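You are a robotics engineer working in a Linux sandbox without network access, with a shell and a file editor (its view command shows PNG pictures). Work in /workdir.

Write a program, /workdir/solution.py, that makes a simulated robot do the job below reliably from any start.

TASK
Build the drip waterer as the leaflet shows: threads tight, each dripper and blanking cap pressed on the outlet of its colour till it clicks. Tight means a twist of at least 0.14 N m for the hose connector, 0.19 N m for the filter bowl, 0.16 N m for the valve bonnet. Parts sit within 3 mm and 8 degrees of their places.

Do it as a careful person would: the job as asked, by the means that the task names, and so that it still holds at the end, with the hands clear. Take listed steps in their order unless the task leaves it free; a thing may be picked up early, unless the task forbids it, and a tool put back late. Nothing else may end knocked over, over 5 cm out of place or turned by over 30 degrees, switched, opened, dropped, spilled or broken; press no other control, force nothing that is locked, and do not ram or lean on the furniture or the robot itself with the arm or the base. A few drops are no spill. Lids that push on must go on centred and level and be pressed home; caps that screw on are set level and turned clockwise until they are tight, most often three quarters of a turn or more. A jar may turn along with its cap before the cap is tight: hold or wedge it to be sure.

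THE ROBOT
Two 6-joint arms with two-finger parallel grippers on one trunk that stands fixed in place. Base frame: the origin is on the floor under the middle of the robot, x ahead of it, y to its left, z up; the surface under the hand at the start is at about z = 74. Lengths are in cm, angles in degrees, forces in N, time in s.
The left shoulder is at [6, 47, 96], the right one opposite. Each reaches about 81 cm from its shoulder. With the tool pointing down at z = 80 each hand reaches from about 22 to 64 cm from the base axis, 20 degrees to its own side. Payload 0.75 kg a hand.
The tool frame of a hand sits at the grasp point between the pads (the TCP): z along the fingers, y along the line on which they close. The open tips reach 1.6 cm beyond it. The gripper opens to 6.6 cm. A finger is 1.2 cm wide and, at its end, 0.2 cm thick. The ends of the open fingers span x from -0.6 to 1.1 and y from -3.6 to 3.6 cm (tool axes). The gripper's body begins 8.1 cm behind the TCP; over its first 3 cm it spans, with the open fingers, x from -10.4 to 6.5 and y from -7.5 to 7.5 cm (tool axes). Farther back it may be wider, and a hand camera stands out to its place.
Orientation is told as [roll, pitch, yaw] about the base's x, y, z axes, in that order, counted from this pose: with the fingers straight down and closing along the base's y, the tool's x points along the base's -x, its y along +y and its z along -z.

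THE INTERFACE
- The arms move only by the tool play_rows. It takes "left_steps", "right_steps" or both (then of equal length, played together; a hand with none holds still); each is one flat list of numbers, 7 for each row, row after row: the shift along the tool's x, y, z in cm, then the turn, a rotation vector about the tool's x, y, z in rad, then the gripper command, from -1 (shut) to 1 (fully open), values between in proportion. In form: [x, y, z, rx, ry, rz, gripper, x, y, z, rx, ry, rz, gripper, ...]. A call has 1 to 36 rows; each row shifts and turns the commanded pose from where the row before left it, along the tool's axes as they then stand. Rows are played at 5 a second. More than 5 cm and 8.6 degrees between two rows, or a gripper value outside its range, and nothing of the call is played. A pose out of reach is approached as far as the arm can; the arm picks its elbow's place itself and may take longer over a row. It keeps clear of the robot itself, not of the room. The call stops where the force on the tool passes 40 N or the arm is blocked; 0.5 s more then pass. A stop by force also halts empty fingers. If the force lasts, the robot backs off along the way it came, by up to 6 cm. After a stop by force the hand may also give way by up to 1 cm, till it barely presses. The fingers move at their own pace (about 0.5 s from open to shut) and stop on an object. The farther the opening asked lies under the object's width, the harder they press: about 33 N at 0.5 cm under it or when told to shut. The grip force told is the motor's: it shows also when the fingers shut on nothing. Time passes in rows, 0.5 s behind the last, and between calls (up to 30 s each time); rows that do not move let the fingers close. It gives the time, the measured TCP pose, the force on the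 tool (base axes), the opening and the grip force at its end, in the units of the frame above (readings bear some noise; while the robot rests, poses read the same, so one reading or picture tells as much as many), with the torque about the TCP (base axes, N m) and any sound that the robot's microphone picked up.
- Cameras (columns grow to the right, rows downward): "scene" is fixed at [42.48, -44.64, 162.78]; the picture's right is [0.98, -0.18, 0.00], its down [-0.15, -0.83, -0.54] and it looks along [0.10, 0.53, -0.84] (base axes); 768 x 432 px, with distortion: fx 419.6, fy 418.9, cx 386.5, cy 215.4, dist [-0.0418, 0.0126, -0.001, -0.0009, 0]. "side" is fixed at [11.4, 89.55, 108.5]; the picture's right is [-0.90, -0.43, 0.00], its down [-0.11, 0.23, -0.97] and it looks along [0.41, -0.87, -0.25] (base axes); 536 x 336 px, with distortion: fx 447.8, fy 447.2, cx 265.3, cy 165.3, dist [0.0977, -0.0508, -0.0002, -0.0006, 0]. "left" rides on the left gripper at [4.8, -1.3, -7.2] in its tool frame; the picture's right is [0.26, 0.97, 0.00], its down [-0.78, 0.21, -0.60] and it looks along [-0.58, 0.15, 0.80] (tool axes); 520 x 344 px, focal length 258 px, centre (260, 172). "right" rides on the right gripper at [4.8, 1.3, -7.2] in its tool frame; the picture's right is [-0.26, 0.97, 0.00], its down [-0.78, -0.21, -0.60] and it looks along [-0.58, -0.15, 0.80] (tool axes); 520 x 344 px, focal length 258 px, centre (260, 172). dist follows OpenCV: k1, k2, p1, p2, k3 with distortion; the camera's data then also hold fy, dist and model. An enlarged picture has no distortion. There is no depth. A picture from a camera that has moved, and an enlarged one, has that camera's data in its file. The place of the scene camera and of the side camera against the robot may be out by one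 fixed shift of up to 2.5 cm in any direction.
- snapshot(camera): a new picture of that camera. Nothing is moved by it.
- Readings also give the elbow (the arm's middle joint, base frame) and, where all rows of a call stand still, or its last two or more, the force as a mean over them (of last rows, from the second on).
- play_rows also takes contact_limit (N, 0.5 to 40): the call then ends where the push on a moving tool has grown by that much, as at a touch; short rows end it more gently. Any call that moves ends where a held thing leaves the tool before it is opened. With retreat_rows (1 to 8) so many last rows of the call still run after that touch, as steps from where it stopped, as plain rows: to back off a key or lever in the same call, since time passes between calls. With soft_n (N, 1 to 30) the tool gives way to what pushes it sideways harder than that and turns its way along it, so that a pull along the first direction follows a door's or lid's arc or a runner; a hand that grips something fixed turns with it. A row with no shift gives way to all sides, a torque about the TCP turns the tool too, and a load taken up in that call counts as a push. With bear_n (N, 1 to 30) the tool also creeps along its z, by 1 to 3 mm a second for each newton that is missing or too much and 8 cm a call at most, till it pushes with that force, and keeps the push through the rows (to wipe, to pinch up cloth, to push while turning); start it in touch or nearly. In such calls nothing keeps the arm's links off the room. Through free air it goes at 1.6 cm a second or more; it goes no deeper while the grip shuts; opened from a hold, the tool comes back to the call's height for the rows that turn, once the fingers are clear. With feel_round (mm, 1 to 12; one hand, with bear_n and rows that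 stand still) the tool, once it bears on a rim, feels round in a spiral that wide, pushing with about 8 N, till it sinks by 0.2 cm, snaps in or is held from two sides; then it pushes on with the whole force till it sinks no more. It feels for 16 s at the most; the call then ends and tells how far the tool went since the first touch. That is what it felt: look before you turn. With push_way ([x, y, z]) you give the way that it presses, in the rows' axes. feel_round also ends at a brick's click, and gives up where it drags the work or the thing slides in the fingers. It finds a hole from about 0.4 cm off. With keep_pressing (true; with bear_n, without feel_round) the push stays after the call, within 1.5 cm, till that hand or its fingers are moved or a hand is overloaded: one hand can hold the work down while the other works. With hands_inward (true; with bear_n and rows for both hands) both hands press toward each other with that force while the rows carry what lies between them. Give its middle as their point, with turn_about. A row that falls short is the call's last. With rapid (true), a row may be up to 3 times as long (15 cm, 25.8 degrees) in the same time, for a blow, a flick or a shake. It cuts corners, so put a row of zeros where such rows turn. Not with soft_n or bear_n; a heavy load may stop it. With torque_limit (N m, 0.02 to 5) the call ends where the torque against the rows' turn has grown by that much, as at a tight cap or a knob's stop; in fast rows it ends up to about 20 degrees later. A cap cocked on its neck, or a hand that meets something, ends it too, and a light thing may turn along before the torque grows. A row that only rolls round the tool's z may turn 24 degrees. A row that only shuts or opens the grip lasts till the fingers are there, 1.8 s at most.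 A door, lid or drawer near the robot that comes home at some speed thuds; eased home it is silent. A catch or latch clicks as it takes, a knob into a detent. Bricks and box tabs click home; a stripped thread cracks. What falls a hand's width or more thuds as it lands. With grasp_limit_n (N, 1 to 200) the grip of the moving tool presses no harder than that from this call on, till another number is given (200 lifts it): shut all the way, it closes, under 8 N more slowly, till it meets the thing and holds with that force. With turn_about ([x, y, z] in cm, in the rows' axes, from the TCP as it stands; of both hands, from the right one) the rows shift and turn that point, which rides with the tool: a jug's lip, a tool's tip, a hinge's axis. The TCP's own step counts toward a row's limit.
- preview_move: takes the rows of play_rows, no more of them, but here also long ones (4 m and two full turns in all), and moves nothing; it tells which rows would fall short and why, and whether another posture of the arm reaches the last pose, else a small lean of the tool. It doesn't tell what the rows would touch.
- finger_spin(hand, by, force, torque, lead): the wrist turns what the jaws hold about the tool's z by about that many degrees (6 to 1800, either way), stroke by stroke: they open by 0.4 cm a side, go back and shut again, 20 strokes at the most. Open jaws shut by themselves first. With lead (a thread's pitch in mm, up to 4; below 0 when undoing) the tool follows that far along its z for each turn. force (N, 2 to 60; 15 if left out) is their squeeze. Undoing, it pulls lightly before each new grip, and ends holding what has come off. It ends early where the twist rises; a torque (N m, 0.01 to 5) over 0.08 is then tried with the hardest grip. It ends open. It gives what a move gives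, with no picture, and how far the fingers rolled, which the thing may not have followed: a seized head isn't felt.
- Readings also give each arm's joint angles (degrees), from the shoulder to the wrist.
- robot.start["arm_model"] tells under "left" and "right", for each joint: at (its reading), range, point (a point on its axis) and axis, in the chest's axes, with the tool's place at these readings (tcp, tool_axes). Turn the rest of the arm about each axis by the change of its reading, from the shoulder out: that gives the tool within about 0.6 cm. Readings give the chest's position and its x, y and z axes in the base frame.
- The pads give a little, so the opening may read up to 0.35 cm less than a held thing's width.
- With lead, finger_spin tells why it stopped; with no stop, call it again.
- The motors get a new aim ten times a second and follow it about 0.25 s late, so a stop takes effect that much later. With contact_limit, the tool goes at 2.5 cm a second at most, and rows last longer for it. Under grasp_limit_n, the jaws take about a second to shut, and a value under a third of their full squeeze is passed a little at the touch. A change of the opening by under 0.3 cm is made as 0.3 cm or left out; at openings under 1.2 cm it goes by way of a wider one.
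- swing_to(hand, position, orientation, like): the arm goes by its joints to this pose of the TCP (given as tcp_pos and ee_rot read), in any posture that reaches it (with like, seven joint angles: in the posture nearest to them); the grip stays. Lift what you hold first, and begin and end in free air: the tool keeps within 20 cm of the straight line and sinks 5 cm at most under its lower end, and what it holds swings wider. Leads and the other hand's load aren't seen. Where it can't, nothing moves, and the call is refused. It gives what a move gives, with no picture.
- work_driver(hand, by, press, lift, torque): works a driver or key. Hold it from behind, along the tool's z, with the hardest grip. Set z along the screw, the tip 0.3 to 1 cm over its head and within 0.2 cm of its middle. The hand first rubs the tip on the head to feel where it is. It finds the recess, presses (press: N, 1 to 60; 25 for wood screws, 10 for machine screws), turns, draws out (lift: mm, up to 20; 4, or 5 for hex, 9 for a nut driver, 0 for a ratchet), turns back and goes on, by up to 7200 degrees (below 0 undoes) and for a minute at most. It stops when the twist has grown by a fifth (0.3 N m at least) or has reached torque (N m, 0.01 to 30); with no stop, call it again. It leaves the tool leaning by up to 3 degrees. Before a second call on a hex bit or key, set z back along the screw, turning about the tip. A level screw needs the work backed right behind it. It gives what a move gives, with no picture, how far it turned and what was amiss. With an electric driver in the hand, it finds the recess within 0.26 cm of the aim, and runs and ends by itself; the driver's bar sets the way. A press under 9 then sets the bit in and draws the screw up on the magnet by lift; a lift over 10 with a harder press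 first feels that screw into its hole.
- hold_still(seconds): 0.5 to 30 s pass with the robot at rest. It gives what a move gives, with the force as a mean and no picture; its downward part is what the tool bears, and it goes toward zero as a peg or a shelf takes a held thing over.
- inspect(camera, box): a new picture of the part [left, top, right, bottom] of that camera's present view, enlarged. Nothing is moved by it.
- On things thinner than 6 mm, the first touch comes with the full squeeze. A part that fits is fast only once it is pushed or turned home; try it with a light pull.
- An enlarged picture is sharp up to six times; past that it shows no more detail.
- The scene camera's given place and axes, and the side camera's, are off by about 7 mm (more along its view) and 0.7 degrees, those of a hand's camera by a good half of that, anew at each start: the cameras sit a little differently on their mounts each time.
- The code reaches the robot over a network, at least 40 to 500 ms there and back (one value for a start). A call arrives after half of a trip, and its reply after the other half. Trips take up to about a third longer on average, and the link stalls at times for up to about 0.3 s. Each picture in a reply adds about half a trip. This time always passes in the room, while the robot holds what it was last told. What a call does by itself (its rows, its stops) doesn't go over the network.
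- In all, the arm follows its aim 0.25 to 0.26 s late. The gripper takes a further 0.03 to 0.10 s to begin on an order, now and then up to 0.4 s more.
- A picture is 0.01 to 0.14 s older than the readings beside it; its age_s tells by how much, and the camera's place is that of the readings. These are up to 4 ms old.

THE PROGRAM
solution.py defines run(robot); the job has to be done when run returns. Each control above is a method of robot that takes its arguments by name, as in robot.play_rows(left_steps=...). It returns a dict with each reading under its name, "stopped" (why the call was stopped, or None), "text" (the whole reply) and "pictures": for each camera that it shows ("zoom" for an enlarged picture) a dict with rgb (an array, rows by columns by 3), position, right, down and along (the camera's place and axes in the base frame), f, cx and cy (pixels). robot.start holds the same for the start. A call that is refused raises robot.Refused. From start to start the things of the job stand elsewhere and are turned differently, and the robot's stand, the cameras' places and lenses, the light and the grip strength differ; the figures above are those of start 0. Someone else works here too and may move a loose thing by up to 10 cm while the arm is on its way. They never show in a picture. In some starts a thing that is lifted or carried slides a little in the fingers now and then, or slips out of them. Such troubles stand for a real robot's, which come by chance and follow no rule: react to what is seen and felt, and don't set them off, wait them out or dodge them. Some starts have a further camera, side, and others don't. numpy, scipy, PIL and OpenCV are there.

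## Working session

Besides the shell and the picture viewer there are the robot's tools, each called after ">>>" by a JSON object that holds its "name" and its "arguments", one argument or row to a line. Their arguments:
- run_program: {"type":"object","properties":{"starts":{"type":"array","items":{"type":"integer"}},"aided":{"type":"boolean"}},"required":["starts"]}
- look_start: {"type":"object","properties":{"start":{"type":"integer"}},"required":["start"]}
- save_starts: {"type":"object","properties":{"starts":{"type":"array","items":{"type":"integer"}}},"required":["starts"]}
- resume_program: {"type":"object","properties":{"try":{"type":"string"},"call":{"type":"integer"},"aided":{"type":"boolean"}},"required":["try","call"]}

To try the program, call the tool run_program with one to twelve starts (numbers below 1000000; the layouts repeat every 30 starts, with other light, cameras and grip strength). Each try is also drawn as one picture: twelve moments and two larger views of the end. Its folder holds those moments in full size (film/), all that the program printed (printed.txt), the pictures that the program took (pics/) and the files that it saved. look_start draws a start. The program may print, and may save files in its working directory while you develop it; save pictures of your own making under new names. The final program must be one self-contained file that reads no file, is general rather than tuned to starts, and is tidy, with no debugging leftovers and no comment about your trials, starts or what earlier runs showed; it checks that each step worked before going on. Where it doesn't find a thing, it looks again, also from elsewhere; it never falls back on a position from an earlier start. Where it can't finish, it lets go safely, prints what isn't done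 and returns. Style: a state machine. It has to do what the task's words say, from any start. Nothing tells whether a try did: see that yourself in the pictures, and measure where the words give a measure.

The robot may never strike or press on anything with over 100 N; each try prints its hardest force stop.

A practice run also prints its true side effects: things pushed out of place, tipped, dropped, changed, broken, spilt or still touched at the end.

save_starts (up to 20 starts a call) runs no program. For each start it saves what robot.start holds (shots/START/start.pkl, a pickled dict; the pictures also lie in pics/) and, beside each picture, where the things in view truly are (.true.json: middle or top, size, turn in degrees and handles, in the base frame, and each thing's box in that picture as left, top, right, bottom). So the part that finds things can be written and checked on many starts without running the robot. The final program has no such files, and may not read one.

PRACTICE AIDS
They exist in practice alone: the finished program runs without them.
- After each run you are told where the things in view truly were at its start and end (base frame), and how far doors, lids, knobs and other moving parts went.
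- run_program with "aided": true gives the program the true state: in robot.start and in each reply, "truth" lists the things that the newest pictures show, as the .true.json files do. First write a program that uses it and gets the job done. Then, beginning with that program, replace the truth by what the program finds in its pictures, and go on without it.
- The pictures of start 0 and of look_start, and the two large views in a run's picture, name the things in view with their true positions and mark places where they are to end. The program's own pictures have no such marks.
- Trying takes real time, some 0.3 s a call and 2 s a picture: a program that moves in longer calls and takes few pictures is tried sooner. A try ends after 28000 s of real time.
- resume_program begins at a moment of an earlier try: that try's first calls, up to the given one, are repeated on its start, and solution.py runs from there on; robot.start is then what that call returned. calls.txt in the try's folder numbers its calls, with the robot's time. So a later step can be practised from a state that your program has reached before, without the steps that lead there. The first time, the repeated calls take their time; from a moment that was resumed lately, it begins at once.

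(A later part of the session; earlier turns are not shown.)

```bash
cd /workdir && cat src/d_parts.py src/b_shades.py src/b_picture.py
```

```text
# ---------------------------------------------------------------- the parts
# A part's frame: origin in the middle of its foot, z along its axis.

class Kind:
    """A kind of part: a stack of (radius, top, colour) cylinders, and how it is gripped.

    Its key colour tells it best from the table; the allowance is for edges that show poorly."""

    def __init__(self, name, stack, bore, tips, squeeze, key=None, allowance=0.0):
        self.name, self.bore, self.tips, self.squeeze, self.allowance = name, bore, tips, squeeze, allowance
        self.radii = np.array([layer[0] for layer in stack])
        self.levels = np.array([0.0] + [layer[1] for layer in stack])
        self.colours = [layer[2] for layer in stack]
        self.radius, self.height, self.key = self.radii.max(), self.levels[-1], key or self.colours[-1]
        self.skin, self.skin_colours, self.skin_areas = map(np.array, zip(*self.patches()))
        shoulder = self.levels[1:][self.radii > 0.7 * self.radius].max()
        self.waist = shoulder / 2
        self.halo = np.array([(self.radius + 0.35) * way + (way[0] < 0) * shoulder * UP for way in circle(12)
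                              if way[0] > -0.9 or shoulder > self.height - 0.3]
                             + [(0, side * (self.radius + 0.35), share * shoulder) for side in (-1, 1) for share in (0.3, 0.7)])

    def patches(self):
        """Patches of the side toward +x and of the top: place, colour, and area as seen from +x and from above."""
        for k, (radius, low, high, colour) in enumerate(self.layers()):
            count, inner = max(1, round((high - low) / 0.6)), self.radii[k + 1:].max(initial=self.bore)
            for row, share in itertools.product(range(count), (-0.7, -0.25, 0.25, 0.7)):
                place = radius * np.sqrt(1 - share ** 2), radius * share, low + (row + 0.5) * (high - low) / count
                yield place, colour, (radius * (high - low) / count / 2, 0)
            for share, way in itertools.product((0.35, 0.7) if radius > inner + 0.1 else (), circle(8)):
                yield (inner + share * (radius - inner)) * way + high * UP, colour, (0, (radius ** 2 - inner ** 2) * 0.375 * share)
        for way in circle(4) if self.bore else ():
            yield 0.5 * self.bore * way + self.height * UP, "black" if self.key in HUES else "hollow", (0, np.pi * self.bore ** 2 / 4)

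    def layers(self):
        return zip(self.radii, self.levels[:-1], self.levels[1:], self.colours)

    def hull(self):
        return np.vstack([circle(12) * radius + level * UP for radius, *levels, _ in self.layers() for level in levels])

    def posture(self, pitch):
        """The part's frame when it touches the table at this pitch, with its waist over the origin."""
        lowest = min((level - self.waist) * np.cos(pitch) - radius * abs(np.sin(pitch))
                     for radius, *levels, _ in self.layers() for level in levels)
        return frame(rot_y(pitch), -lowest * UP) @ frame(None, -self.waist * UP)

    def resting(self, pose):
        """The nearest pose in which the part stands, lies or stands on its head on the table."""
        pitch = np.round(angle_between(pose[:3, 2], UP) / (np.pi / 2)) * np.pi / 2
        return on_table(*apply(pose, self.waist * UP)[:2], heading(pose[:, 2])) @ self.posture(pitch)

    def hides(self, points, eye):
        """Whether the part stands between each point and the eye."""
        way = eye - points
        rise = np.where(np.abs(way[:, 2]) < 1e-6, 1e-6, way[:, 2])
        nearest = -(points[:, :2] * way[:, :2]).sum(1) / np.maximum((way[:, :2] ** 2).sum(1), 1e-9)
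        hidden = np.zeros(len(points), bool)
        for radius, low, high, _ in self.layers():
            ends = np.clip(np.sort([(low + 0.01 - points[:, 2]) / rise, (high - 0.01 - points[:, 2]) / rise], 0), 0, 1)
            closest = points[:, :2] + np.clip(nearest, *ends)[:, None] * way[:, :2]
            hidden |= (ends[1] > ends[0]) & (np.linalg.norm(closest, axis=1) < radius - 0.01)
        return hidden

    def edges(self, eye, spacing=0.16):
        """Points and tangents on the rims, colour borders and flanks that the eye sees."""
        rims = [(self.radii[0], 0.0), (self.radii[-1], self.height)]
        rims += [(self.bore, self.height)] if self.bore else []
        rims += [(max(self.radii[k - 1:k + 1]), self.levels[k]) for k in range(1, len(self.radii))]
        points, tangents = [], []
        for radius, level in rims:
            ways = circle(int(2 * np.pi * radius / spacing))
            points.append(ways * radius + level * UP)
            tangents.append(np.cross(UP, ways))
        for radius, low, high, _ in self.layers():
            if norm(eye[:2]) > 1.5 * radius:
                levels = np.arange(low + spacing, high - spacing / 2, spacing)[:, None]
                for side in (-1, 1):
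                    angle = heading(eye) + side * np.arccos(radius / norm(eye[:2]))
                    points.append(radius * rot_z(angle)[:, 0] + levels * UP)
                    tangents.append(np.tile(UP, (len(levels), 1)))
        points, tangents = np.vstack(points), np.vstack(tangents)
        seen = ~self.hides(points, eye)
        return points[seen], tangents[seen]


SCREEN = Kind("filter screen", [(1.35, 0.57, "ivory"), (1.32, 2.3, "slate"), (1.35, 2.87, "ivory"),
                                (1.32, 4.63, "slate"), (1.37, 5.2, "ivory")], 1.13, 2.8, 14, "hollow", 0.1)
BOWL = Kind("filter bowl", [(2.41, 5.98, "teal"), (2.24, 6.2, "teal")], 0, 3.4, 25)
PISTON = Kind("valve piston", [(0.83, 0.37, "brass"), (0.88, 0.67, "black"), (0.86, 2.39, "brass"),
                               (0.39, 3.28, "brass"), (0.3, 3.4, "brass")], 0, 1.45, 16)
SPRING = Kind("valve spring", [(0.68, 1.9, "steel")], 0.53, 0.7, 8, allowance=0.2)
BONNET = Kind("valve bonnet", [(1.815, 4.9, "pale"), (1.63, 5.1, "grey")], 0, 3.2, 25)
CONNECTOR = Kind("hose connector", [(1.62, 1.7, "orange"), (1.45, 1.9, "orange"), (0.79, 2.7, "orange"),
                                    (0.98, 2.9, "orange"), (0.79, 3.62, "orange"), (0.88, 3.82, "black"),
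                                    (0.8, 4.18, "orange"), (0.72, 4.3, "orange")], 0.43, 0.6, 25)
DRIPPERS = {colour: Kind(colour + " dripper", [(1.22, 1.8, colour), (1.04, 2.0, colour), (0.3, 2.95, colour),
                                               (0.2, 3.1, colour)], 0, 0.65, 200)
            for colour in ("red", "green", "yellow", "blue")}
CAP = Kind("blanking cap", [(0.98, 1.6, "pale"), (0.78, 1.8, "white")], 0, 0.55, 200)
LEFT_KINDS = [SCREEN, BOWL, PISTON, SPRING, BONNET, CONNECTOR]
RIGHT_KINDS = [*DRIPPERS.values(), CAP]


def visible_edges(picture, kind, pose):
    """The edges of a part (its pose in the camera's frame) that the picture can show."""
    points, tangents = kind.edges(inverse(pose)[:3, 3])
    keep = picture.sees(apply(pose, points))
    return points[keep], tangents[keep]


def visible_skin(picture, kind, pose):
    """Points of the part's own colour that the picture can show, with their shares of its area."""
    eye = inverse(pose)[:3, 3]
    points = kind.skin @ rot_z(heading(eye)).T
    areas = kind.skin_areas @ (norm(eye[:2]), max(eye[2] - kind.height, 0))
    keep = picture.sees(apply(pose, points)) & ~kind.hides(points, eye) & ~np.isin(kind.skin_colours, ("black", "hollow"))
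    return points[keep], areas[keep] / max(areas[keep].sum(), 1e-6)


def cut_out(picture, pose, kind, margin):
    """Maps of the picture about a part: thin edges as doubled-angle vectors, and likeness to the part's colour.

    Gives also their corner and the pixels to the cm."""
    middle = apply(pose, kind.height / 2 * UP)
    half = (np.hypot(kind.radius, kind.height / 2) + margin) * picture.f / max(middle[2], 3) * 1.3
    low = np.clip(picture.project(middle) - half, 0, picture.size - 8).astype(int)
    high = np.clip(picture.project(middle) + half, low + 8, picture.size).astype(int)
    scale = picture.f / max(middle[2], 3)
    tint = Shades(picture.colour[low[1]:high[1], low[0]:high[0]]).roughly(kind.key)
    tones = cv2.GaussianBlur(picture.tones[low[1]:high[1], low[0]:high[0]], (0, 0), max(0.4, 0.025 * scale))
    dx, dy = (cv2.Sobel(tones, cv2.CV_32F, *order, scale=0.125) for order in ((1, 0), (0, 1)))
    field = np.dstack([(dx * dx - dy * dy).sum(2), 2 * (dx * dy).sum(2)])
    energy = np.linalg.norm(field, axis=2)
    around = cv2.dilate(energy, np.ones((max(3, int(0.1 * scale) | 1),) * 2, np.uint8))
    return field / (around + (80 / max(scale, 20)) ** 2)[..., None], tint, low, scale


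def search_part(picture, kind, guess, modes):
    """Coarse weights of the modes (steps of one standard deviation in the part's frame) that fit the picture."""
    points, tangents = visible_edges(picture, kind, guess)
    if len(points) < 10:
        return np.zeros(len(modes))
    spread = np.linalg.norm(modes[:, :3], axis=1).max()
    field, tint, corner, scale = cut_out(picture, guess, kind, 3 * spread)
    skin, areas = visible_skin(picture, kind, guess)
    random = np.random.default_rng(0)
    draws = random.normal(size=(1200, len(modes))) * 1.2
    draws[0] = 0
    for blur in np.geomspace(np.clip(0.35 * spread, 0.06, 0.2), 0.035, 5):
        soft = np.pad(cv2.GaussianBlur(field, (0, 0), max(blur * scale, 0.5)) * (blur / 0.035) ** 0.7,
                      ((1, 1), (1, 1), (0, 0)))
        steps = draws @ modes
        turns = guess[:3, :3] @ Rotation.from_rotvec(steps[:, 3:]).as_matrix()
        moved = points @ turns.transpose(0, 2, 1) + apply(guess, steps[:, :3])[:, None]
        pixels = picture.project(moved)
        along = unit(picture.project(moved + 0.01 * tangents @ turns.transpose(0, 2, 1)) - pixels)
        found = sample(soft, pixels - corner + 1)
        match = found[..., 0] * (along[..., 1] ** 2 - along[..., 0] ** 2) - 2 * found[..., 1] * along.prod(-1)
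        scores = 60 * match.mean(1) - 0.5 * (draws ** 2).sum(1)
        if len(skin):
            patches = skin @ turns.transpose(0, 2, 1) + apply(guess, steps[:, :3])[:, None]
            scores += 50 * np.minimum(sample(tint, picture.project(patches) - corner) @ areas, 0.7)
        elite = draws[np.argsort(-scores)[:25]]
        scatter = 0.3 * np.cov(elite.T) + np.diag((0.4 * blur / np.abs(modes * (1, 1, 1, 2, 2, 2)).max(1)).clip(0, 0.3) ** 2)
        draws = np.vstack([elite, np.repeat(elite, 12, 0) + random.multivariate_normal(0 * elite[0], scatter, 300)])
    return elite[0]


def part_marks(picture, kind, pose, reach):
    """The part's edge points, their image normals and how far (cm) the picture's edges lie off them."""
    model, tangents = visible_edges(picture, kind, pose)
    if len(model) < 10:
        return np.zeros((0, 3)), np.zeros((0, 2)), np.zeros((0, 2)), np.zeros(0, bool)
    points = apply(pose, model)
    pixels, normals = picture.project(points), image_normals(picture, points, tangents @ pose[:3, :3].T)
    scale = picture.f / points[:, 2]
    offsets, span, flank = np.linspace(-1, 1, 15), np.maximum(reach * scale, 1.6), np.maximum(0.03 * scale, 0.8)
    places = pixels[:, None] + (offsets * span[:, None])[..., None] * normals[:, None]
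    across, along = (normals * flank[:, None])[:, None], (normals[:, ::-1] * (-1, 1) * 0.05 * scale[:, None])[:, None]
    step = sum(sample(picture.tones, places + k * along + across) - sample(picture.tones, places + k * along - across)
               for k in (-1, 0, 1)) / 3
    place, height, inner = peak(np.linalg.norm(step, axis=2) * (1 - 0.3 * offsets ** 2), offsets)
    return model, normals, pixels + (place * span)[:, None] * normals, inner & (height > 4)


def likeness(picture, kind, pose):
    """The share of the part's visible surface that has about its colour."""
    skin, areas = visible_skin(picture, kind, pose)
    if not len(skin):
        return 0.0
    return float(Shades(sample(picture.colour, picture.project(apply(pose, skin))[None])[0]).roughly(kind.key) @ areas)


def fit_part(picture, kind, guess, modes):
    """The part's pose in the camera's frame, and the share of its edges that the picture bears out."""
    weights, support = search_part(picture, kind, guess, modes), 0.0
    expected = 0.9 * len(visible_edges(picture, kind, guess)[0])
    for reach in (0.12, 0.09, 0.07, 0.06):
        model, normals, found, good = part_marks(picture, kind, guess @ step_pose(weights @ modes), reach)
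        if not len(model):
            return guess, 0.0
        for _ in range(3):
            pose = guess @ step_pose(weights @ modes)
            points = apply(pose, model)
            scale = picture.f / points[:, 2]
            miss = ((found - picture.project(points)) * normals).sum(1) / scale
            by_shift = normal_rows(picture, points, normals)[:, :3] / scale[:, None] @ pose[:3, :3]
            rows = np.hstack([by_shift, np.cross(model, by_shift)]) @ modes.T
            tolerance = np.maximum(0.45 * reach, 0.6 / scale)
            trust = good / (1 + (miss / tolerance) ** 2) ** 2 / (2 * tolerance) ** 2
            weights = weights + np.linalg.solve(rows.T @ (rows * trust[:, None]) + np.eye(len(modes)),
                                                rows.T @ (miss * trust) - weights)
            support = float(np.sum(good & (np.abs(miss) < 1.3 * tolerance)) / max(len(model), expected))
    pose = guess @ step_pose(weights @ modes)
    return pose, support * float(ramp(likeness(picture, kind, pose), 0.3, 0.6))


def fit_resting(picture, kind, pose, spread):
    """Fits a part that rests on something, near this pose in the base frame."""
    steps = [np.append(way * spread, 0 * way) for way in np.diag([1, 1, 0.5]) @ pose[:3, :3]]
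    turns = np.diag([0.01, 0.01, 0.3 * spread * (abs(pose[2, 2]) < 0.7)]) @ pose[:3, :3]
    steps += [np.append(np.cross(kind.waist * UP, way), way) for way in turns if norm(way)]
    seen, support = fit_part(picture, kind, inverse(picture.pose) @ pose, np.array(steps))
    return picture.pose @ seen, support


# ---------------------------------------------------------------- colours
# Colours are judged against that of the table's wood, which takes out the light and the camera's cast.

WOOD = np.array([195, 187, 174], np.float32)
HUES = {"red": (26, 8), "orange": (42, 9), "brass": (66, 13), "yellow": (76, 9), "green": (160, 22),
        "teal": (215, 14), "blue": (253, 13)}


def ramp(values, zero, one):
    return np.clip((values - zero) / (one - zero), 0, 1).astype(np.float32)


class Shades:
    """Tells for an array of colours how much each is like a named colour, from 0 to 1."""

    def __init__(self, colours, wood=WOOD):
        r, g, b = np.moveaxis(colours / wood, -1, 0)
        total, self.light = r + g + b + 0.05, np.maximum(np.maximum(r, g), b)
        red, self.yellow = (r - g) / total, ((r + g) / 2 - b) / total
        self.hue, self.saturation = np.arctan2(self.yellow, red), np.hypot(red, self.yellow)
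        self.plain = ramp(self.saturation, 0.17, 0.12)

    def roughly(self, colour, tolerance=2.0):
        """Likeness that holds in any light and shadow."""
        if colour not in HUES:
            return np.maximum(ramp(self.saturation, 0.24, 0.16), ramp(self.light, 0.25, 0.15))
        off = np.abs(wrap(self.hue - HUES[colour][0] * DEG)) / (HUES[colour][1] * DEG * tolerance)
        return ramp(off, 1.6, 0.7) * ramp(self.saturation, 0.09, 0.16) * ramp(self.light, 0.1, 0.25)

    def on_wood(self, scale):
        """Maps of likeness for a picture of the table with so many pixels to the cm."""
        light, yellow, plain = self.light, self.yellow, self.plain
        mean, square = (cv2.GaussianBlur(light ** power, (0, 0), 0.15 * scale) for power in (1, 2))
        speckle = np.sqrt(np.maximum(square - mean ** 2, 0))
        return {**{colour: self.roughly(colour, 1.0) for colour in HUES},
                "white": plain * ramp(light, 1.02, 1.17) * ramp(yellow, 0.01, -0.01),
                "ivory": plain * ramp(light, 0.6, 0.9) * ramp(yellow, 0.03, 0.005),
                "pale": plain * ramp(light, 0.35, 0.6) * ramp(yellow, 0.012, -0.015) * ramp(speckle, 0.3, 0.18),
                "grey": plain * ramp(light, 0.35, 0.5) * ramp(yellow, -0.008, -0.028),
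                "slate": plain * ramp(light, 0.15, 0.3) * ramp(light, 1.0, 0.78),
                "steel": plain * ramp(speckle, 0.05, 0.12) * ramp(yellow, 0.025, -0.005),
                "black": ramp(light, 0.85, 0.55),
                "hollow": ramp(light, 0.8, 0.55) * np.maximum(ramp(yellow, 0.05, 0.01), ramp(light, 0.3, 0.2)),
                "wood": ramp(self.saturation, 0.13, 0.09) * ramp(yellow, -0.035, -0.02)
                * ramp(light, 0.25, 0.4) * ramp(light, 1.3, 1.2)}
# ---------------------------------------------------------------- pictures

TONES = np.array([[0.2, 0.6, 0.4], [0.2, -0.6, 0.4], [0.2, 0.0, -0.8]], np.float32)


class Picture:
    """A picture with its pinhole model; points are given in the camera's frame."""

    def __init__(self, data):
        self.f, self.centre = float(data["f"]), np.array([data["cx"], data["cy"]]) - 0.5
        self.rgb = np.ascontiguousarray(data["rgb"], np.uint8)
        if "dist" in data:
            seen = np.array([[self.f, 0, self.centre[0]], [0, data.get("fy", self.f), self.centre[1]], [0, 0, 1]])
            ideal = seen.copy()
            ideal[1, 1] = self.f
            self.rgb = cv2.undistort(self.rgb, seen, np.array(data["dist"], float), None, ideal)
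        u, _, v = np.linalg.svd(np.array([data["right"], data["down"], data["along"]], float).T)
        self.pose = frame(u @ v, data["position"])
        self.size = np.array(self.rgb.shape[1::-1])
        self.colour = cv2.GaussianBlur(self.rgb.astype(np.float32), (0, 0), 0.6)
        self.value = self.colour.max(axis=2)
        self.tones = self.colour @ TONES
        self.hidden, self.solids = np.zeros(self.value.shape, np.uint8), []

    def project(self, points):
        return self.centre + self.f * points[..., :2] / np.maximum(points[..., 2:], 0.5)

    def rays(self, pixels):
        flat = (np.asarray(pixels, float) - self.centre) / self.f
        return np.concatenate([flat, np.ones_like(flat[..., :1])], -1)

    def hide(self, points, margin):
        """Marks the convex hull of the points as a thing in the way."""
        self.solids.append(ConvexHull(points).equations)
        hull = cv2.convexHull(np.round(self.project(points)).astype(np.int32))
        cv2.fillConvexPoly(self.hidden, hull, 1)
        cv2.polylines(self.hidden, [hull], True, 1, max(1, int(round(2 * margin * self.f))))

    def shows(self, pixels, border=2):
        inside = np.all((pixels >= border) & (pixels <= self.size - 1 - border), axis=-1)
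        spot = np.clip(np.round(pixels), 0, self.size - 1).astype(int)
        return inside & (self.hidden[spot[..., 1], spot[..., 0]] == 0)

    def sees(self, points):
        """Which points lie in view, with no marked thing before them."""
        pixels = self.project(points)
        seen = np.all((pixels >= 2) & (pixels <= self.size - 3), axis=-1) & (points[:, 2] > 2)
        for faces in self.solids:
            rate = points @ faces[:, :3].T
            crossing = -faces[:, 3] / np.where(np.abs(rate) < 1e-9, 1e-9, rate)
            enter, leave = np.where(rate < 0, crossing, 0).max(1), np.where(rate < 0, 1, crossing).min(1)
            seen &= enter > np.minimum(leave, 0.98)
        return seen


def sample(image, pixels):
    """Image values at a 2-d array of pixel positions."""
    return cv2.remap(image, np.ascontiguousarray(pixels, np.float32), None, cv2.INTER_LINEAR,
                     borderMode=cv2.BORDER_REPLICATE)


def peak(scores, offsets):
    """Place and height of the maximum of each row, and whether it lies inside the row."""
    rows = np.arange(len(scores))
    best = scores.argmax(axis=1)
    mid = np.clip(best, 1, scores.shape[1] - 2)
    a, b, c = scores[rows, mid - 1], scores[rows, mid], scores[rows, mid + 1]
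    fraction = np.clip(0.5 * (a - c) / np.minimum(a - 2 * b + c, -1e-9), -1, 1)
    return offsets[mid] + fraction * (offsets[1] - offsets[0]), b, best == mid


def normal_rows(picture, points, normals):
    """How the pixels move along their normals with a shift and a turn about the camera."""
    x, y, z = points.T
    by_shift = picture.f / z[:, None] * np.stack(
        [normals[:, 0], normals[:, 1], -(normals[:, 0] * x + normals[:, 1] * y) / z], -1)
    return np.hstack([by_shift, np.cross(points, by_shift)])


def image_normals(picture, points, tangents):
    along = unit(picture.project(points + 0.01 * tangents) - picture.project(points))
    return np.stack([along[:, 1], -along[:, 0]], -1)


def hits_cylinder(points, eye, centre, radius, top):
    """Whether an upright cylinder stands between each point and the eye above it."""
    way = eye - points
    last = np.clip((top - points[:, 2]) / np.maximum(way[:, 2], 1e-6), 0, 1)
    start = points[:, :2] - centre
    t = np.clip(-(start * way[:, :2]).sum(1) / np.maximum((way[:, :2] ** 2).sum(1), 1e-9), 0, last)
    return (last > 0) & (np.linalg.norm(start + t[:, None] * way[:, :2], axis=1) < radius)


def hits_box(points, eye, low, high):
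    way = eye - points
    way = np.where(np.abs(way) < 1e-9, 1e-9, way)
    a, b = (low - points) / way, (high - points) / way
    enter, leave = np.minimum(a, b).max(axis=1), np.maximum(a, b).min(axis=1)
    return (enter < leave) & (leave > 0) & (enter < 1)
```

```bash
cd /workdir && cat src/g_planning.py src/a_geometry.py
```

```text
# ---------------------------------------------------------------- planning

TIP = 1.6
TILTS = np.array([0, 8, 14, 20, 26, 32, 38, 44, 50]) * DEG
SCREWING_REACH, OUTLET_REACH = 56.0, 66.5
FRICTION_CENTRE, FRICTION_RADIUS = np.array([1.5, 0.0, 0.0]), 16.0
# Ways to turn a fallen part: its pitch when taken, the tool's tilt then, and its pitch when set down.
RAISING = np.array([(-90, 48, -6), (90, -36, 6)]) * DEG
SHIFTING = np.array([(pitch, tilt, pitch) for pitch in (-90, 90) for tilt in (0, 14, 26, 38)]) * DEG
LAYING = np.array([(-180, 48, -96), (180, -36, 96)]) * DEG
ROLLS = np.array([0, 12, -12, 24, -24]) * DEG

# A part, the tool's pose in its frame, that frame, and where and at which pitches it may be set down.
Move = collections.namedtuple("Move", "part grip place spot pitches")


class Loose:
    """A part on the table."""

    def __init__(self, kind, pose, score):
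        self.kind, self.pose, self.score, self.moved = kind, pose, score, False

    @property
    def middle(self):
        return apply(self.pose, self.kind.height / 2 * UP)

    @property
    def upright(self):
        return self.pose[2, 2] > 0.7

    @property
    def lying(self):
        return abs(self.pose[2, 2]) < 0.7


class Room:
    """What stands on the table: the manifold, the (kind, seat) pairs mounted on it and the loose parts."""

    def __init__(self, manifold=None, mounted=(), loose=()):
        self.manifold, self.mounted, self.loose, self.doubts = manifold, list(mounted), list(loose), []

    def only(self, *parts):
        """The same room with no other loose parts than these."""
        return Room(self.manifold, self.mounted, parts)

    def update(self, view):
        """Takes in what a view of the table shows; tells which parts have come, gone or moved."""
        gone, changed = [part for part in self.loose if view.in_plain_view(part)], []
        for seen in view.parts():
            near = [part for part in self.loose
                    if norm((part.middle - seen.middle)[:2]) < 0.8 * (part.kind.radius + seen.kind.radius) + 0.3]
            same = next((part for part in near if part.kind is seen.kind), None)
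            seen.score -= 0.12 * sum(kind is seen.kind and norm(place - seen.middle) < 2 for kind, place in self.doubts)
            if same is not None:
                moved = norm(same.middle - seen.middle) > 1.0 or angle_between(same.pose[:3, 2], seen.pose[:3, 2]) > 0.2
                changed += [same] if moved else []
                same.pose, same.score, gone = seen.pose, seen.score, [part for part in gone if part is not same]
            elif seen.score > max([SURE_SCORE] + [part.score for part in near if part not in gone]):
                self.loose.append(seen)
                changed, gone = changed + [seen], gone + near
        self.loose = [part for part in self.loose if part not in gone]
        return changed + gone

    def doubt(self, part):
        """Forgets a part that isn't where it seemed to be."""
        self.loose = [other for other in self.loose if other is not part]
        self.doubts.append((part.kind, part.middle))

    def mounted_cylinders(self, added=()):
        return [(seat[:2], radius, seat[2] + top) for kind, seat in [*self.mounted, *added]
                for radius, _, top, _ in kind.layers()]

    def clearance(self, points, without=None):
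        """The least distance of the points from everything; heights count threefold, as they are known best."""
        local = apply(inverse(self.manifold), points)
        gaps = [(np.linalg.norm(local[:, :2] - centre, axis=1) - radius, local[:, 2] - top)
                for centre, radius, top in BODY_CYLINDERS + self.mounted_cylinders()]
        gaps += [(np.maximum(low - local, local - high)[:, :2].max(1), local[:, 2] - high[2])
                 for low, high in (PLATE, BLOCK, PIPE)]
        for part in self.loose:
            if part is not without:
                for centre in apply(part.pose, np.outer((0.15, 0.5, 0.85), UP) * part.kind.height):
                    gaps.append((np.linalg.norm(points[:, :2] - centre[:2], axis=1) - part.kind.radius - 0.3,
                                 points[:, 2] - 2 * part.middle[2] + TABLE))
        return min(3 * local[:, 2].min() + 0.5, *(np.maximum(beside, 3 * above).min() for beside, above in gaps))


@functools.lru_cache
def gripper_points(opening):
    """Points on the fingers, the camera and the body of the gripper."""
    points = [(x, y, -7.0) for x in (3, 5, 6.5) for y in np.linspace(-3, 3, 5)]
    points += [(x, y, -8.1) for x in np.linspace(-10.4, 6.5, 12) for y in np.linspace(-7.5, 7.5, 11)]
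    for rise in (0, 0.3, 0.7, 1.2, 1.8, 2.4, 3, 3.7, 4.5, 5.3, 6.2, 7.2, 8.4):
        half, thickness = min(0.55 + 0.37 * rise, 2.7), min(0.2 + 0.42 * rise, 2.6)
        points += [(x, side * (opening / 2 + y), TIP - rise) for side in (-1, 1) for y in (0, thickness)
                   for x in np.linspace(-half, half, 3 + int(rise / 2))]
    return np.array(points)


def grip_on(tips, tilt):
    """The tool's pose in the frame of an upright cylinder, with the lowest corner of its tips at that height."""
    inset = 0.4 + 0.5 * np.sin(tilt)
    return tool_pose((0, 0, tips + inset * np.cos(tilt) + 0.5 * np.sin(tilt)), 0, tilt) @ frame(None, (inset - TIP) * UP)


def stance(arm, room, foot, grip, opening, lift=4.0, without=None, yaws=None):
    """The best way to have the tool at a part's foot with this grip: its cost and the part's frame."""
    bearing, best = arm.bearing(foot), (np.inf, None)
    for yaw in bearing + np.arange(-150, 151, 10) * DEG if yaws is None else yaws:
        place = frame(rot_z(yaw), foot)
        pose = place @ grip
        joints = [arm.joints_for(shifted(pose, z * UP)) for z in (0, lift)]
        spare = min(np.min(joints - JOINT_LOW), np.min(JOINT_HIGH - joints))
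        cost = abs(wrap(yaw - bearing)) + 3 * max(0.0, 1 - spare / (10 * DEG)) ** 2 + 0.5 * abs(joints[0][3])
        cost += max(0.0, joints[0][1] - JOINT_HIGH[1] + 1.8 * DEG) / DEG
        if spare < 0 or cost > best[0] or not arm.reaches(arm.raised(pose, TRAVEL_Z)):
            continue
        points = apply(pose, gripper_points(round(opening, 1)))
        gap = room.clearance(points, without)
        toward_leaflet = np.max(points[:, 0] - max(foot[0], 62) - 0.45 * (points[:, 2] - TABLE))
        cost += 6 * max(0.0, 1.3 - gap) ** 2 + max(0.0, toward_leaflet - 1)
        if gap > 0.3 and cost < best[0]:
            best = cost, place
    return best


def plan_transfer(arm, room, part, target, lift):
    """The cost, the grip and the frame for taking a part so that it can be set down at the target."""
    best, width = (np.inf, None, None), 2 * part.kind.radius
    for tilt in TILTS:
        grip, cost = grip_on(part.kind.tips, tilt), 6 * tilt
        if cost < best[0]:
            taking, place = stance(arm, room, part.pose[:3, 3], grip, width + 1.4, 5.0, part)
            if cost + taking < best[0]:
                cost += taking + stance(arm, room, target, grip, width + 0.7, lift, part)[0]
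                best = min(best, (cost, grip, place), key=lambda plan: plan[0])
    return best


def turning_grip(kind, pitch, tilt):
    """The tool's pose in the frame of a part at this pitch, with tips that clear the table at any other pitch."""
    inset = min((min(kind.radius, kind.waist) - 0.52) / 0.75, 0.8)
    return frame(rot_y(-pitch), kind.waist * UP) @ tool_pose((0, 0, 0), 0, tilt) @ frame(None, (inset - TIP) * UP)


def landing(arm, room, part, spot, pitch, grip):
    """The part's frame for setting it down at this pitch, or None; a lying part gets its top toward the arm."""
    kind, opening, yaws = part.kind, 2 * part.kind.radius + 0.9, None
    if abs(pitch) > 45 * DEG:
        before, tilt, _ = RAISING[0]
        onward = kind.posture(before) @ turning_grip(kind, before, tilt)
        yaws = [yaw + (pitch > 0) * np.pi for yaw in arm.bearing(spot) + np.arange(-40, 41, 20) * DEG
                if stance(arm, room, spot, onward, opening + 0.5, without=part, yaws=[yaw])[0] < 6]
    place = stance(arm, room, spot, kind.posture(pitch) @ grip, opening, without=part, yaws=yaws)[1]
    return None if place is None else place @ kind.posture(pitch)


def plan_turn(arm, room, part, spots):
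    """Plans to stand a fallen part up, or else to lay it so that this can be done next."""
    kind, below = part.kind, np.append(apply(part.pose, part.kind.waist * UP)[:2], TABLE)
    for ways in (RAISING, SHIFTING) if part.lying else (LAYING,):
        options = []
        for (before, tilt, after), roll in itertools.product(ways, ROLLS if part.lying else (0,)):
            grip, rest = turning_grip(kind, before, tilt), kind.posture(before)
            yaws = [heading(part.pose[:, 2]) + (before < 0) * np.pi] if part.lying else None
            rolled = frame(rot_z(roll)) @ grip
            cost, place = stance(arm, room, below, rest @ rolled, 2 * kind.radius + 1.4, 5.0, part, yaws)
            if place is not None:
                options.append((cost + 8 * abs(roll), grip, rolled, place @ rest, [after, before]))
        for (_, grip, rolled, place, pitches), spot in itertools.product(sorted(options, key=lambda o: o[0])[:3], spots):
            if landing(arm, room, part, spot, pitches[0], grip) is not None:
                return Move(part, rolled, place, spot, pitches)
    return None


def plan_move(arm, room, part, shunned):
    """Plans to take a part to a free spot; None where that can't be done."""
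    spots = free_spots(arm, room, part, shunned)
    if not part.upright:
        return plan_turn(arm, room, part, spots)
    for spot in spots:
        _, grip, place = plan_transfer(arm, room, part, spot, 4.0)
        if grip is not None:
            return Move(part, grip, place, spot, [0.0])
    return None


def plate_distance(manifold, points):
    local = apply(inverse(manifold), points)
    return np.linalg.norm(np.maximum(np.abs(local[..., :2]) - PLATE[1, :2], 0), axis=-1)


def free_spots(arm, room, part, shunned=()):
    """Places on the table within easy reach where a part has room, away from the shunned points; the best first."""
    spots = np.array([(x, y, TABLE) for x in np.arange(35, 68, 2.0) for y in np.arange(-50, 63, 2.0)])
    reach = np.linalg.norm(spots[:, :2] - arm.shoulder[:2], axis=1)
    room_left = np.min([plate_distance(room.manifold, spots) - 1.5]
                       + [np.linalg.norm(spots[:, :2] - point[:2], axis=1) - 1.5 for point in shunned]
                       + [np.linalg.norm(spots[:, :2] - other.middle[:2], axis=1) - other.kind.radius
                          for other in room.loose if other is not part], axis=0) - part.kind.radius
    handy = max(50.0, norm((part.middle - arm.shoulder)[:2]) - 9) if part.upright else 47.0
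    costs = 0.1 * np.linalg.norm(spots - part.middle, axis=1) + np.maximum(6 - room_left, 0) + 0.3 * np.abs(reach - handy)
    usable = (reach > 36) & (reach < handy + 5) & (room_left > 2)
    return spots[usable][np.argsort(costs[usable])][:20]


def reach_lacking(manifold, arms, seats):
    """By how much the arms fall short of working on these seats with the manifold at this place."""
    lacks = [31 - apply(manifold, PLATE[1] * [(1, 1, 0), (1, -1, 0), (-1, 1, 0), (-1, -1, 0)])[:, 0].min()]
    for seat in seats:
        arm, reach = (arms[1], OUTLET_REACH) if seat[0] > 0 else (arms[0], SCREWING_REACH)
        lacks.append(norm((apply(manifold, seat) - arm.shoulder)[:2]) - reach)
    return max(lacks)


def dragged(manifold, handle, way, length):
    """The manifold's poses, cm by cm, as it is pulled by the handle."""
    poses = [manifold]
    for _ in range(length):
        lever = poses[-1][:3, :3] @ (handle - FRICTION_CENTRE)
        swivel = rot_z(np.cross(lever, way)[2] / (FRICTION_RADIUS ** 2 + lever @ lever)) @ poses[-1][:3, :3]
        poses.append(frame(swivel, apply(poses[-1], handle) + way - swivel @ handle))
    return poses


def in_the_way(room, sweep):
    """The loose parts that the manifold would touch, or leave without room for the fingers."""
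    return [part for part in room.loose if min(
        min(plate_distance(pose, part.middle) for pose in sweep) - 1.2 * min(1, norm(sweep[-1][:3, 3] - sweep[0][:3, 3]) / 4),
        plate_distance(sweep[-1], part.middle) - 1.5) < part.kind.radius
        and plate_distance(sweep[0], part.middle) > min(plate_distance(pose, part.middle) for pose in sweep) + 0.2]


def plan_pull(arms, room, seats):
    """How to pull the manifold into reach: arm, tool pose, opening, shift and the poses it goes through."""
    taken = [tuple(seat[:2]) for kind, seat in room.mounted if kind not in (SCREEN, PISTON, SPRING)]
    handles = [((x, 0), radius, (4.3, 5.25)) for x, radius, _ in PORTS.values()]
    handles += [(outlet, POST_RADIUS, (6.05,)) for outlet in OUTLETS]
    options = []
    for (centre, radius, levels), angle in itertools.product(handles, np.arange(0, 360, 10) * DEG):
        if centre not in taken:
            handle, way = np.array([*centre, 0.0]), rot_z(angle)[:, 0]
            sweep = dragged(room.manifold, handle, way, 20)
            lacks = [max(reach_lacking(pose, arms, seats), 0) + 0.05 * k for k, pose in enumerate(sweep)]
            sweep = sweep[:max(int(np.argmin(lacks)), 1) + 1]
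            cost = 4 * min(lacks) + 2 * len(in_the_way(room, sweep)) + (8 if radius < 1 else 0)
            options.append((cost, handle, radius, levels, angle, sweep))
    best = (np.inf, None)
    for cost, handle, radius, levels, angle, sweep in sorted(options, key=lambda option: option[0])[:40]:
        shift, opening = apply(sweep[-1], handle) - apply(sweep[0], handle), min(2 * radius + 1.6, FULL_OPENING)
        yaws = [angle + side * np.pi / 2 + slant * DEG for side in (-1, 1) for slant in (-20, -10, 0, 10, 20)]
        for arm, tips, tilt in itertools.product(arms, levels, TILTS):
            total = cost + 3 * tilt + (tips == 5.25)
            if total < best[0]:
                grip = grip_on(tips, tilt)
                taking, place = stance(arm, room, apply(room.manifold, handle), grip, opening, yaws=yaws)
                if total + 0.5 * taking < best[0] and arm.reaches(shifted(place @ grip, shift)):
                    best = total + 0.5 * taking, (arm, place @ grip, opening, shift, sweep)
    return best[1]


def plan_strokes(arm, room, foot, kind):
    """The longest run of the last joint in which the upright fingers can turn a part on its neck."""
    grip, runs = grip_on(kind.tips, 0), [[]]
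    upright = frame(rot_z(arm.bearing(foot)), foot) @ grip
    for roll in np.arange(-160, 161, 4) * DEG:
        pose = upright @ frame(rot_z(roll - arm.joints_for(upright)[5]))
        if room.clearance(apply(pose, gripper_points(round(2 * kind.radius + 0.6, 1)))) > 0.25:
            runs[-1].append((roll, pose))
        else:
            runs.append([])
    run = max(runs, key=len)
    return (run[0][1], run[0][0], run[-1][0]) if len(run) > 5 and arm.reaches(run[0][1]) else None


def viewpoint(arm, target, distance, tilt=0.0, yaw=0.0, spin=0.0):
    """A pose from which the hand's camera has the target in the free upper part of its picture."""
    for lean in np.arange(tilt, 45 * DEG, 4 * DEG):
        axes = tool_pose((0, 0, 0), arm.bearing(target) + yaw * arm.sign, lean, spin * arm.sign)[:3, :3]
        sight = axes @ unit((-0.3, 0.08 * arm.sign, 0.95))
        position = target - axes @ arm.camera[:3, 3] - distance * sight
        position = position - sight * max(0.0, (TABLE + 15 - position[2]) / max(-sight[2], 0.3))
        pose = frame(axes, position)
        if arm.reaches(pose) and arm.reaches(arm.raised(pose, TRAVEL_Z)) and position[0] < 58:
            return pose
    return None
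"""Builds the drip waterer of the leaflet with a two-armed robot.

Lengths are in cm, angles in rad and forces in N.  Poses are 4 x 4 matrices.
"""
import collections
import contextlib
import functools
import itertools

import cv2
import numpy as np
from scipy.spatial import ConvexHull
from scipy.spatial.transform import Rotation

DEG = np.pi / 180
TABLE = 74.0
UP = np.array([0.0, 0.0, 1.0])
TOOL_DOWN = np.diag([-1.0, 1.0, -1.0])


# ---------------------------------------------------------------- geometry

def rot_x(a):
    c, s = np.cos(a), np.sin(a)
    return np.array([[1, 0, 0], [0, c, -s], [0, s, c]])


def rot_y(a):
    c, s = np.cos(a), np.sin(a)
    return np.array([[c, 0, s], [0, 1, 0], [-s, 0, c]])


def rot_z(a):
    c, s = np.cos(a), np.sin(a)
    return np.array([[c, -s, 0], [s, c, 0], [0, 0, 1]])


def turn(vector):
    return Rotation.from_rotvec(vector).as_matrix()


def turn_vector(matrix):
    return Rotation.from_matrix(matrix).as_rotvec()


def frame(rotation=None, position=(0, 0, 0)):
    pose = np.eye(4)
    if rotation is not None:
        pose[:3, :3] = rotation
    pose[:3, 3] = position
    return pose


def inverse(pose):
    return frame(pose[:3, :3].T, -pose[:3, :3].T @ pose[:3, 3])


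def apply(pose, points):
    return np.asarray(points, float) @ pose[:3, :3].T + pose[:3, 3]


def step_pose(step):
    """The pose made of a shift step[:3] and a turn step[3:]."""
    return frame(turn(step[3:]), step[:3])


def pose_step(pose):
    return np.concatenate([pose[:3, 3], turn_vector(pose[:3, :3])])


def shifted(pose, shift):
    return frame(pose[:3, :3], pose[:3, 3] + shift)


def norm(vector):
    return float(np.linalg.norm(vector))


def unit(vectors):
    vectors = np.asarray(vectors, float)
    return vectors / np.maximum(np.linalg.norm(vectors, axis=-1, keepdims=True), 1e-9)


def wrap(angle):
    return (angle + np.pi) % (2 * np.pi) - np.pi


def heading(vector):
    return float(np.arctan2(vector[1], vector[0]))


def angle_between(a, b):
    return float(np.arccos(np.clip(unit(a) @ unit(b), -1, 1)))


def turn_onto(a, b):
    """The smallest turn that takes direction a to direction b."""
    return turn(unit(np.cross(a, b)) * angle_between(a, b))


def circle(count):
    a = (np.arange(count) + 0.5) * 2 * np.pi / count
    return np.stack([np.cos(a), np.sin(a), 0 * a], -1)


def on_table(x, y, yaw=0.0):
    return frame(rot_z(yaw), (x, y, TABLE))
```

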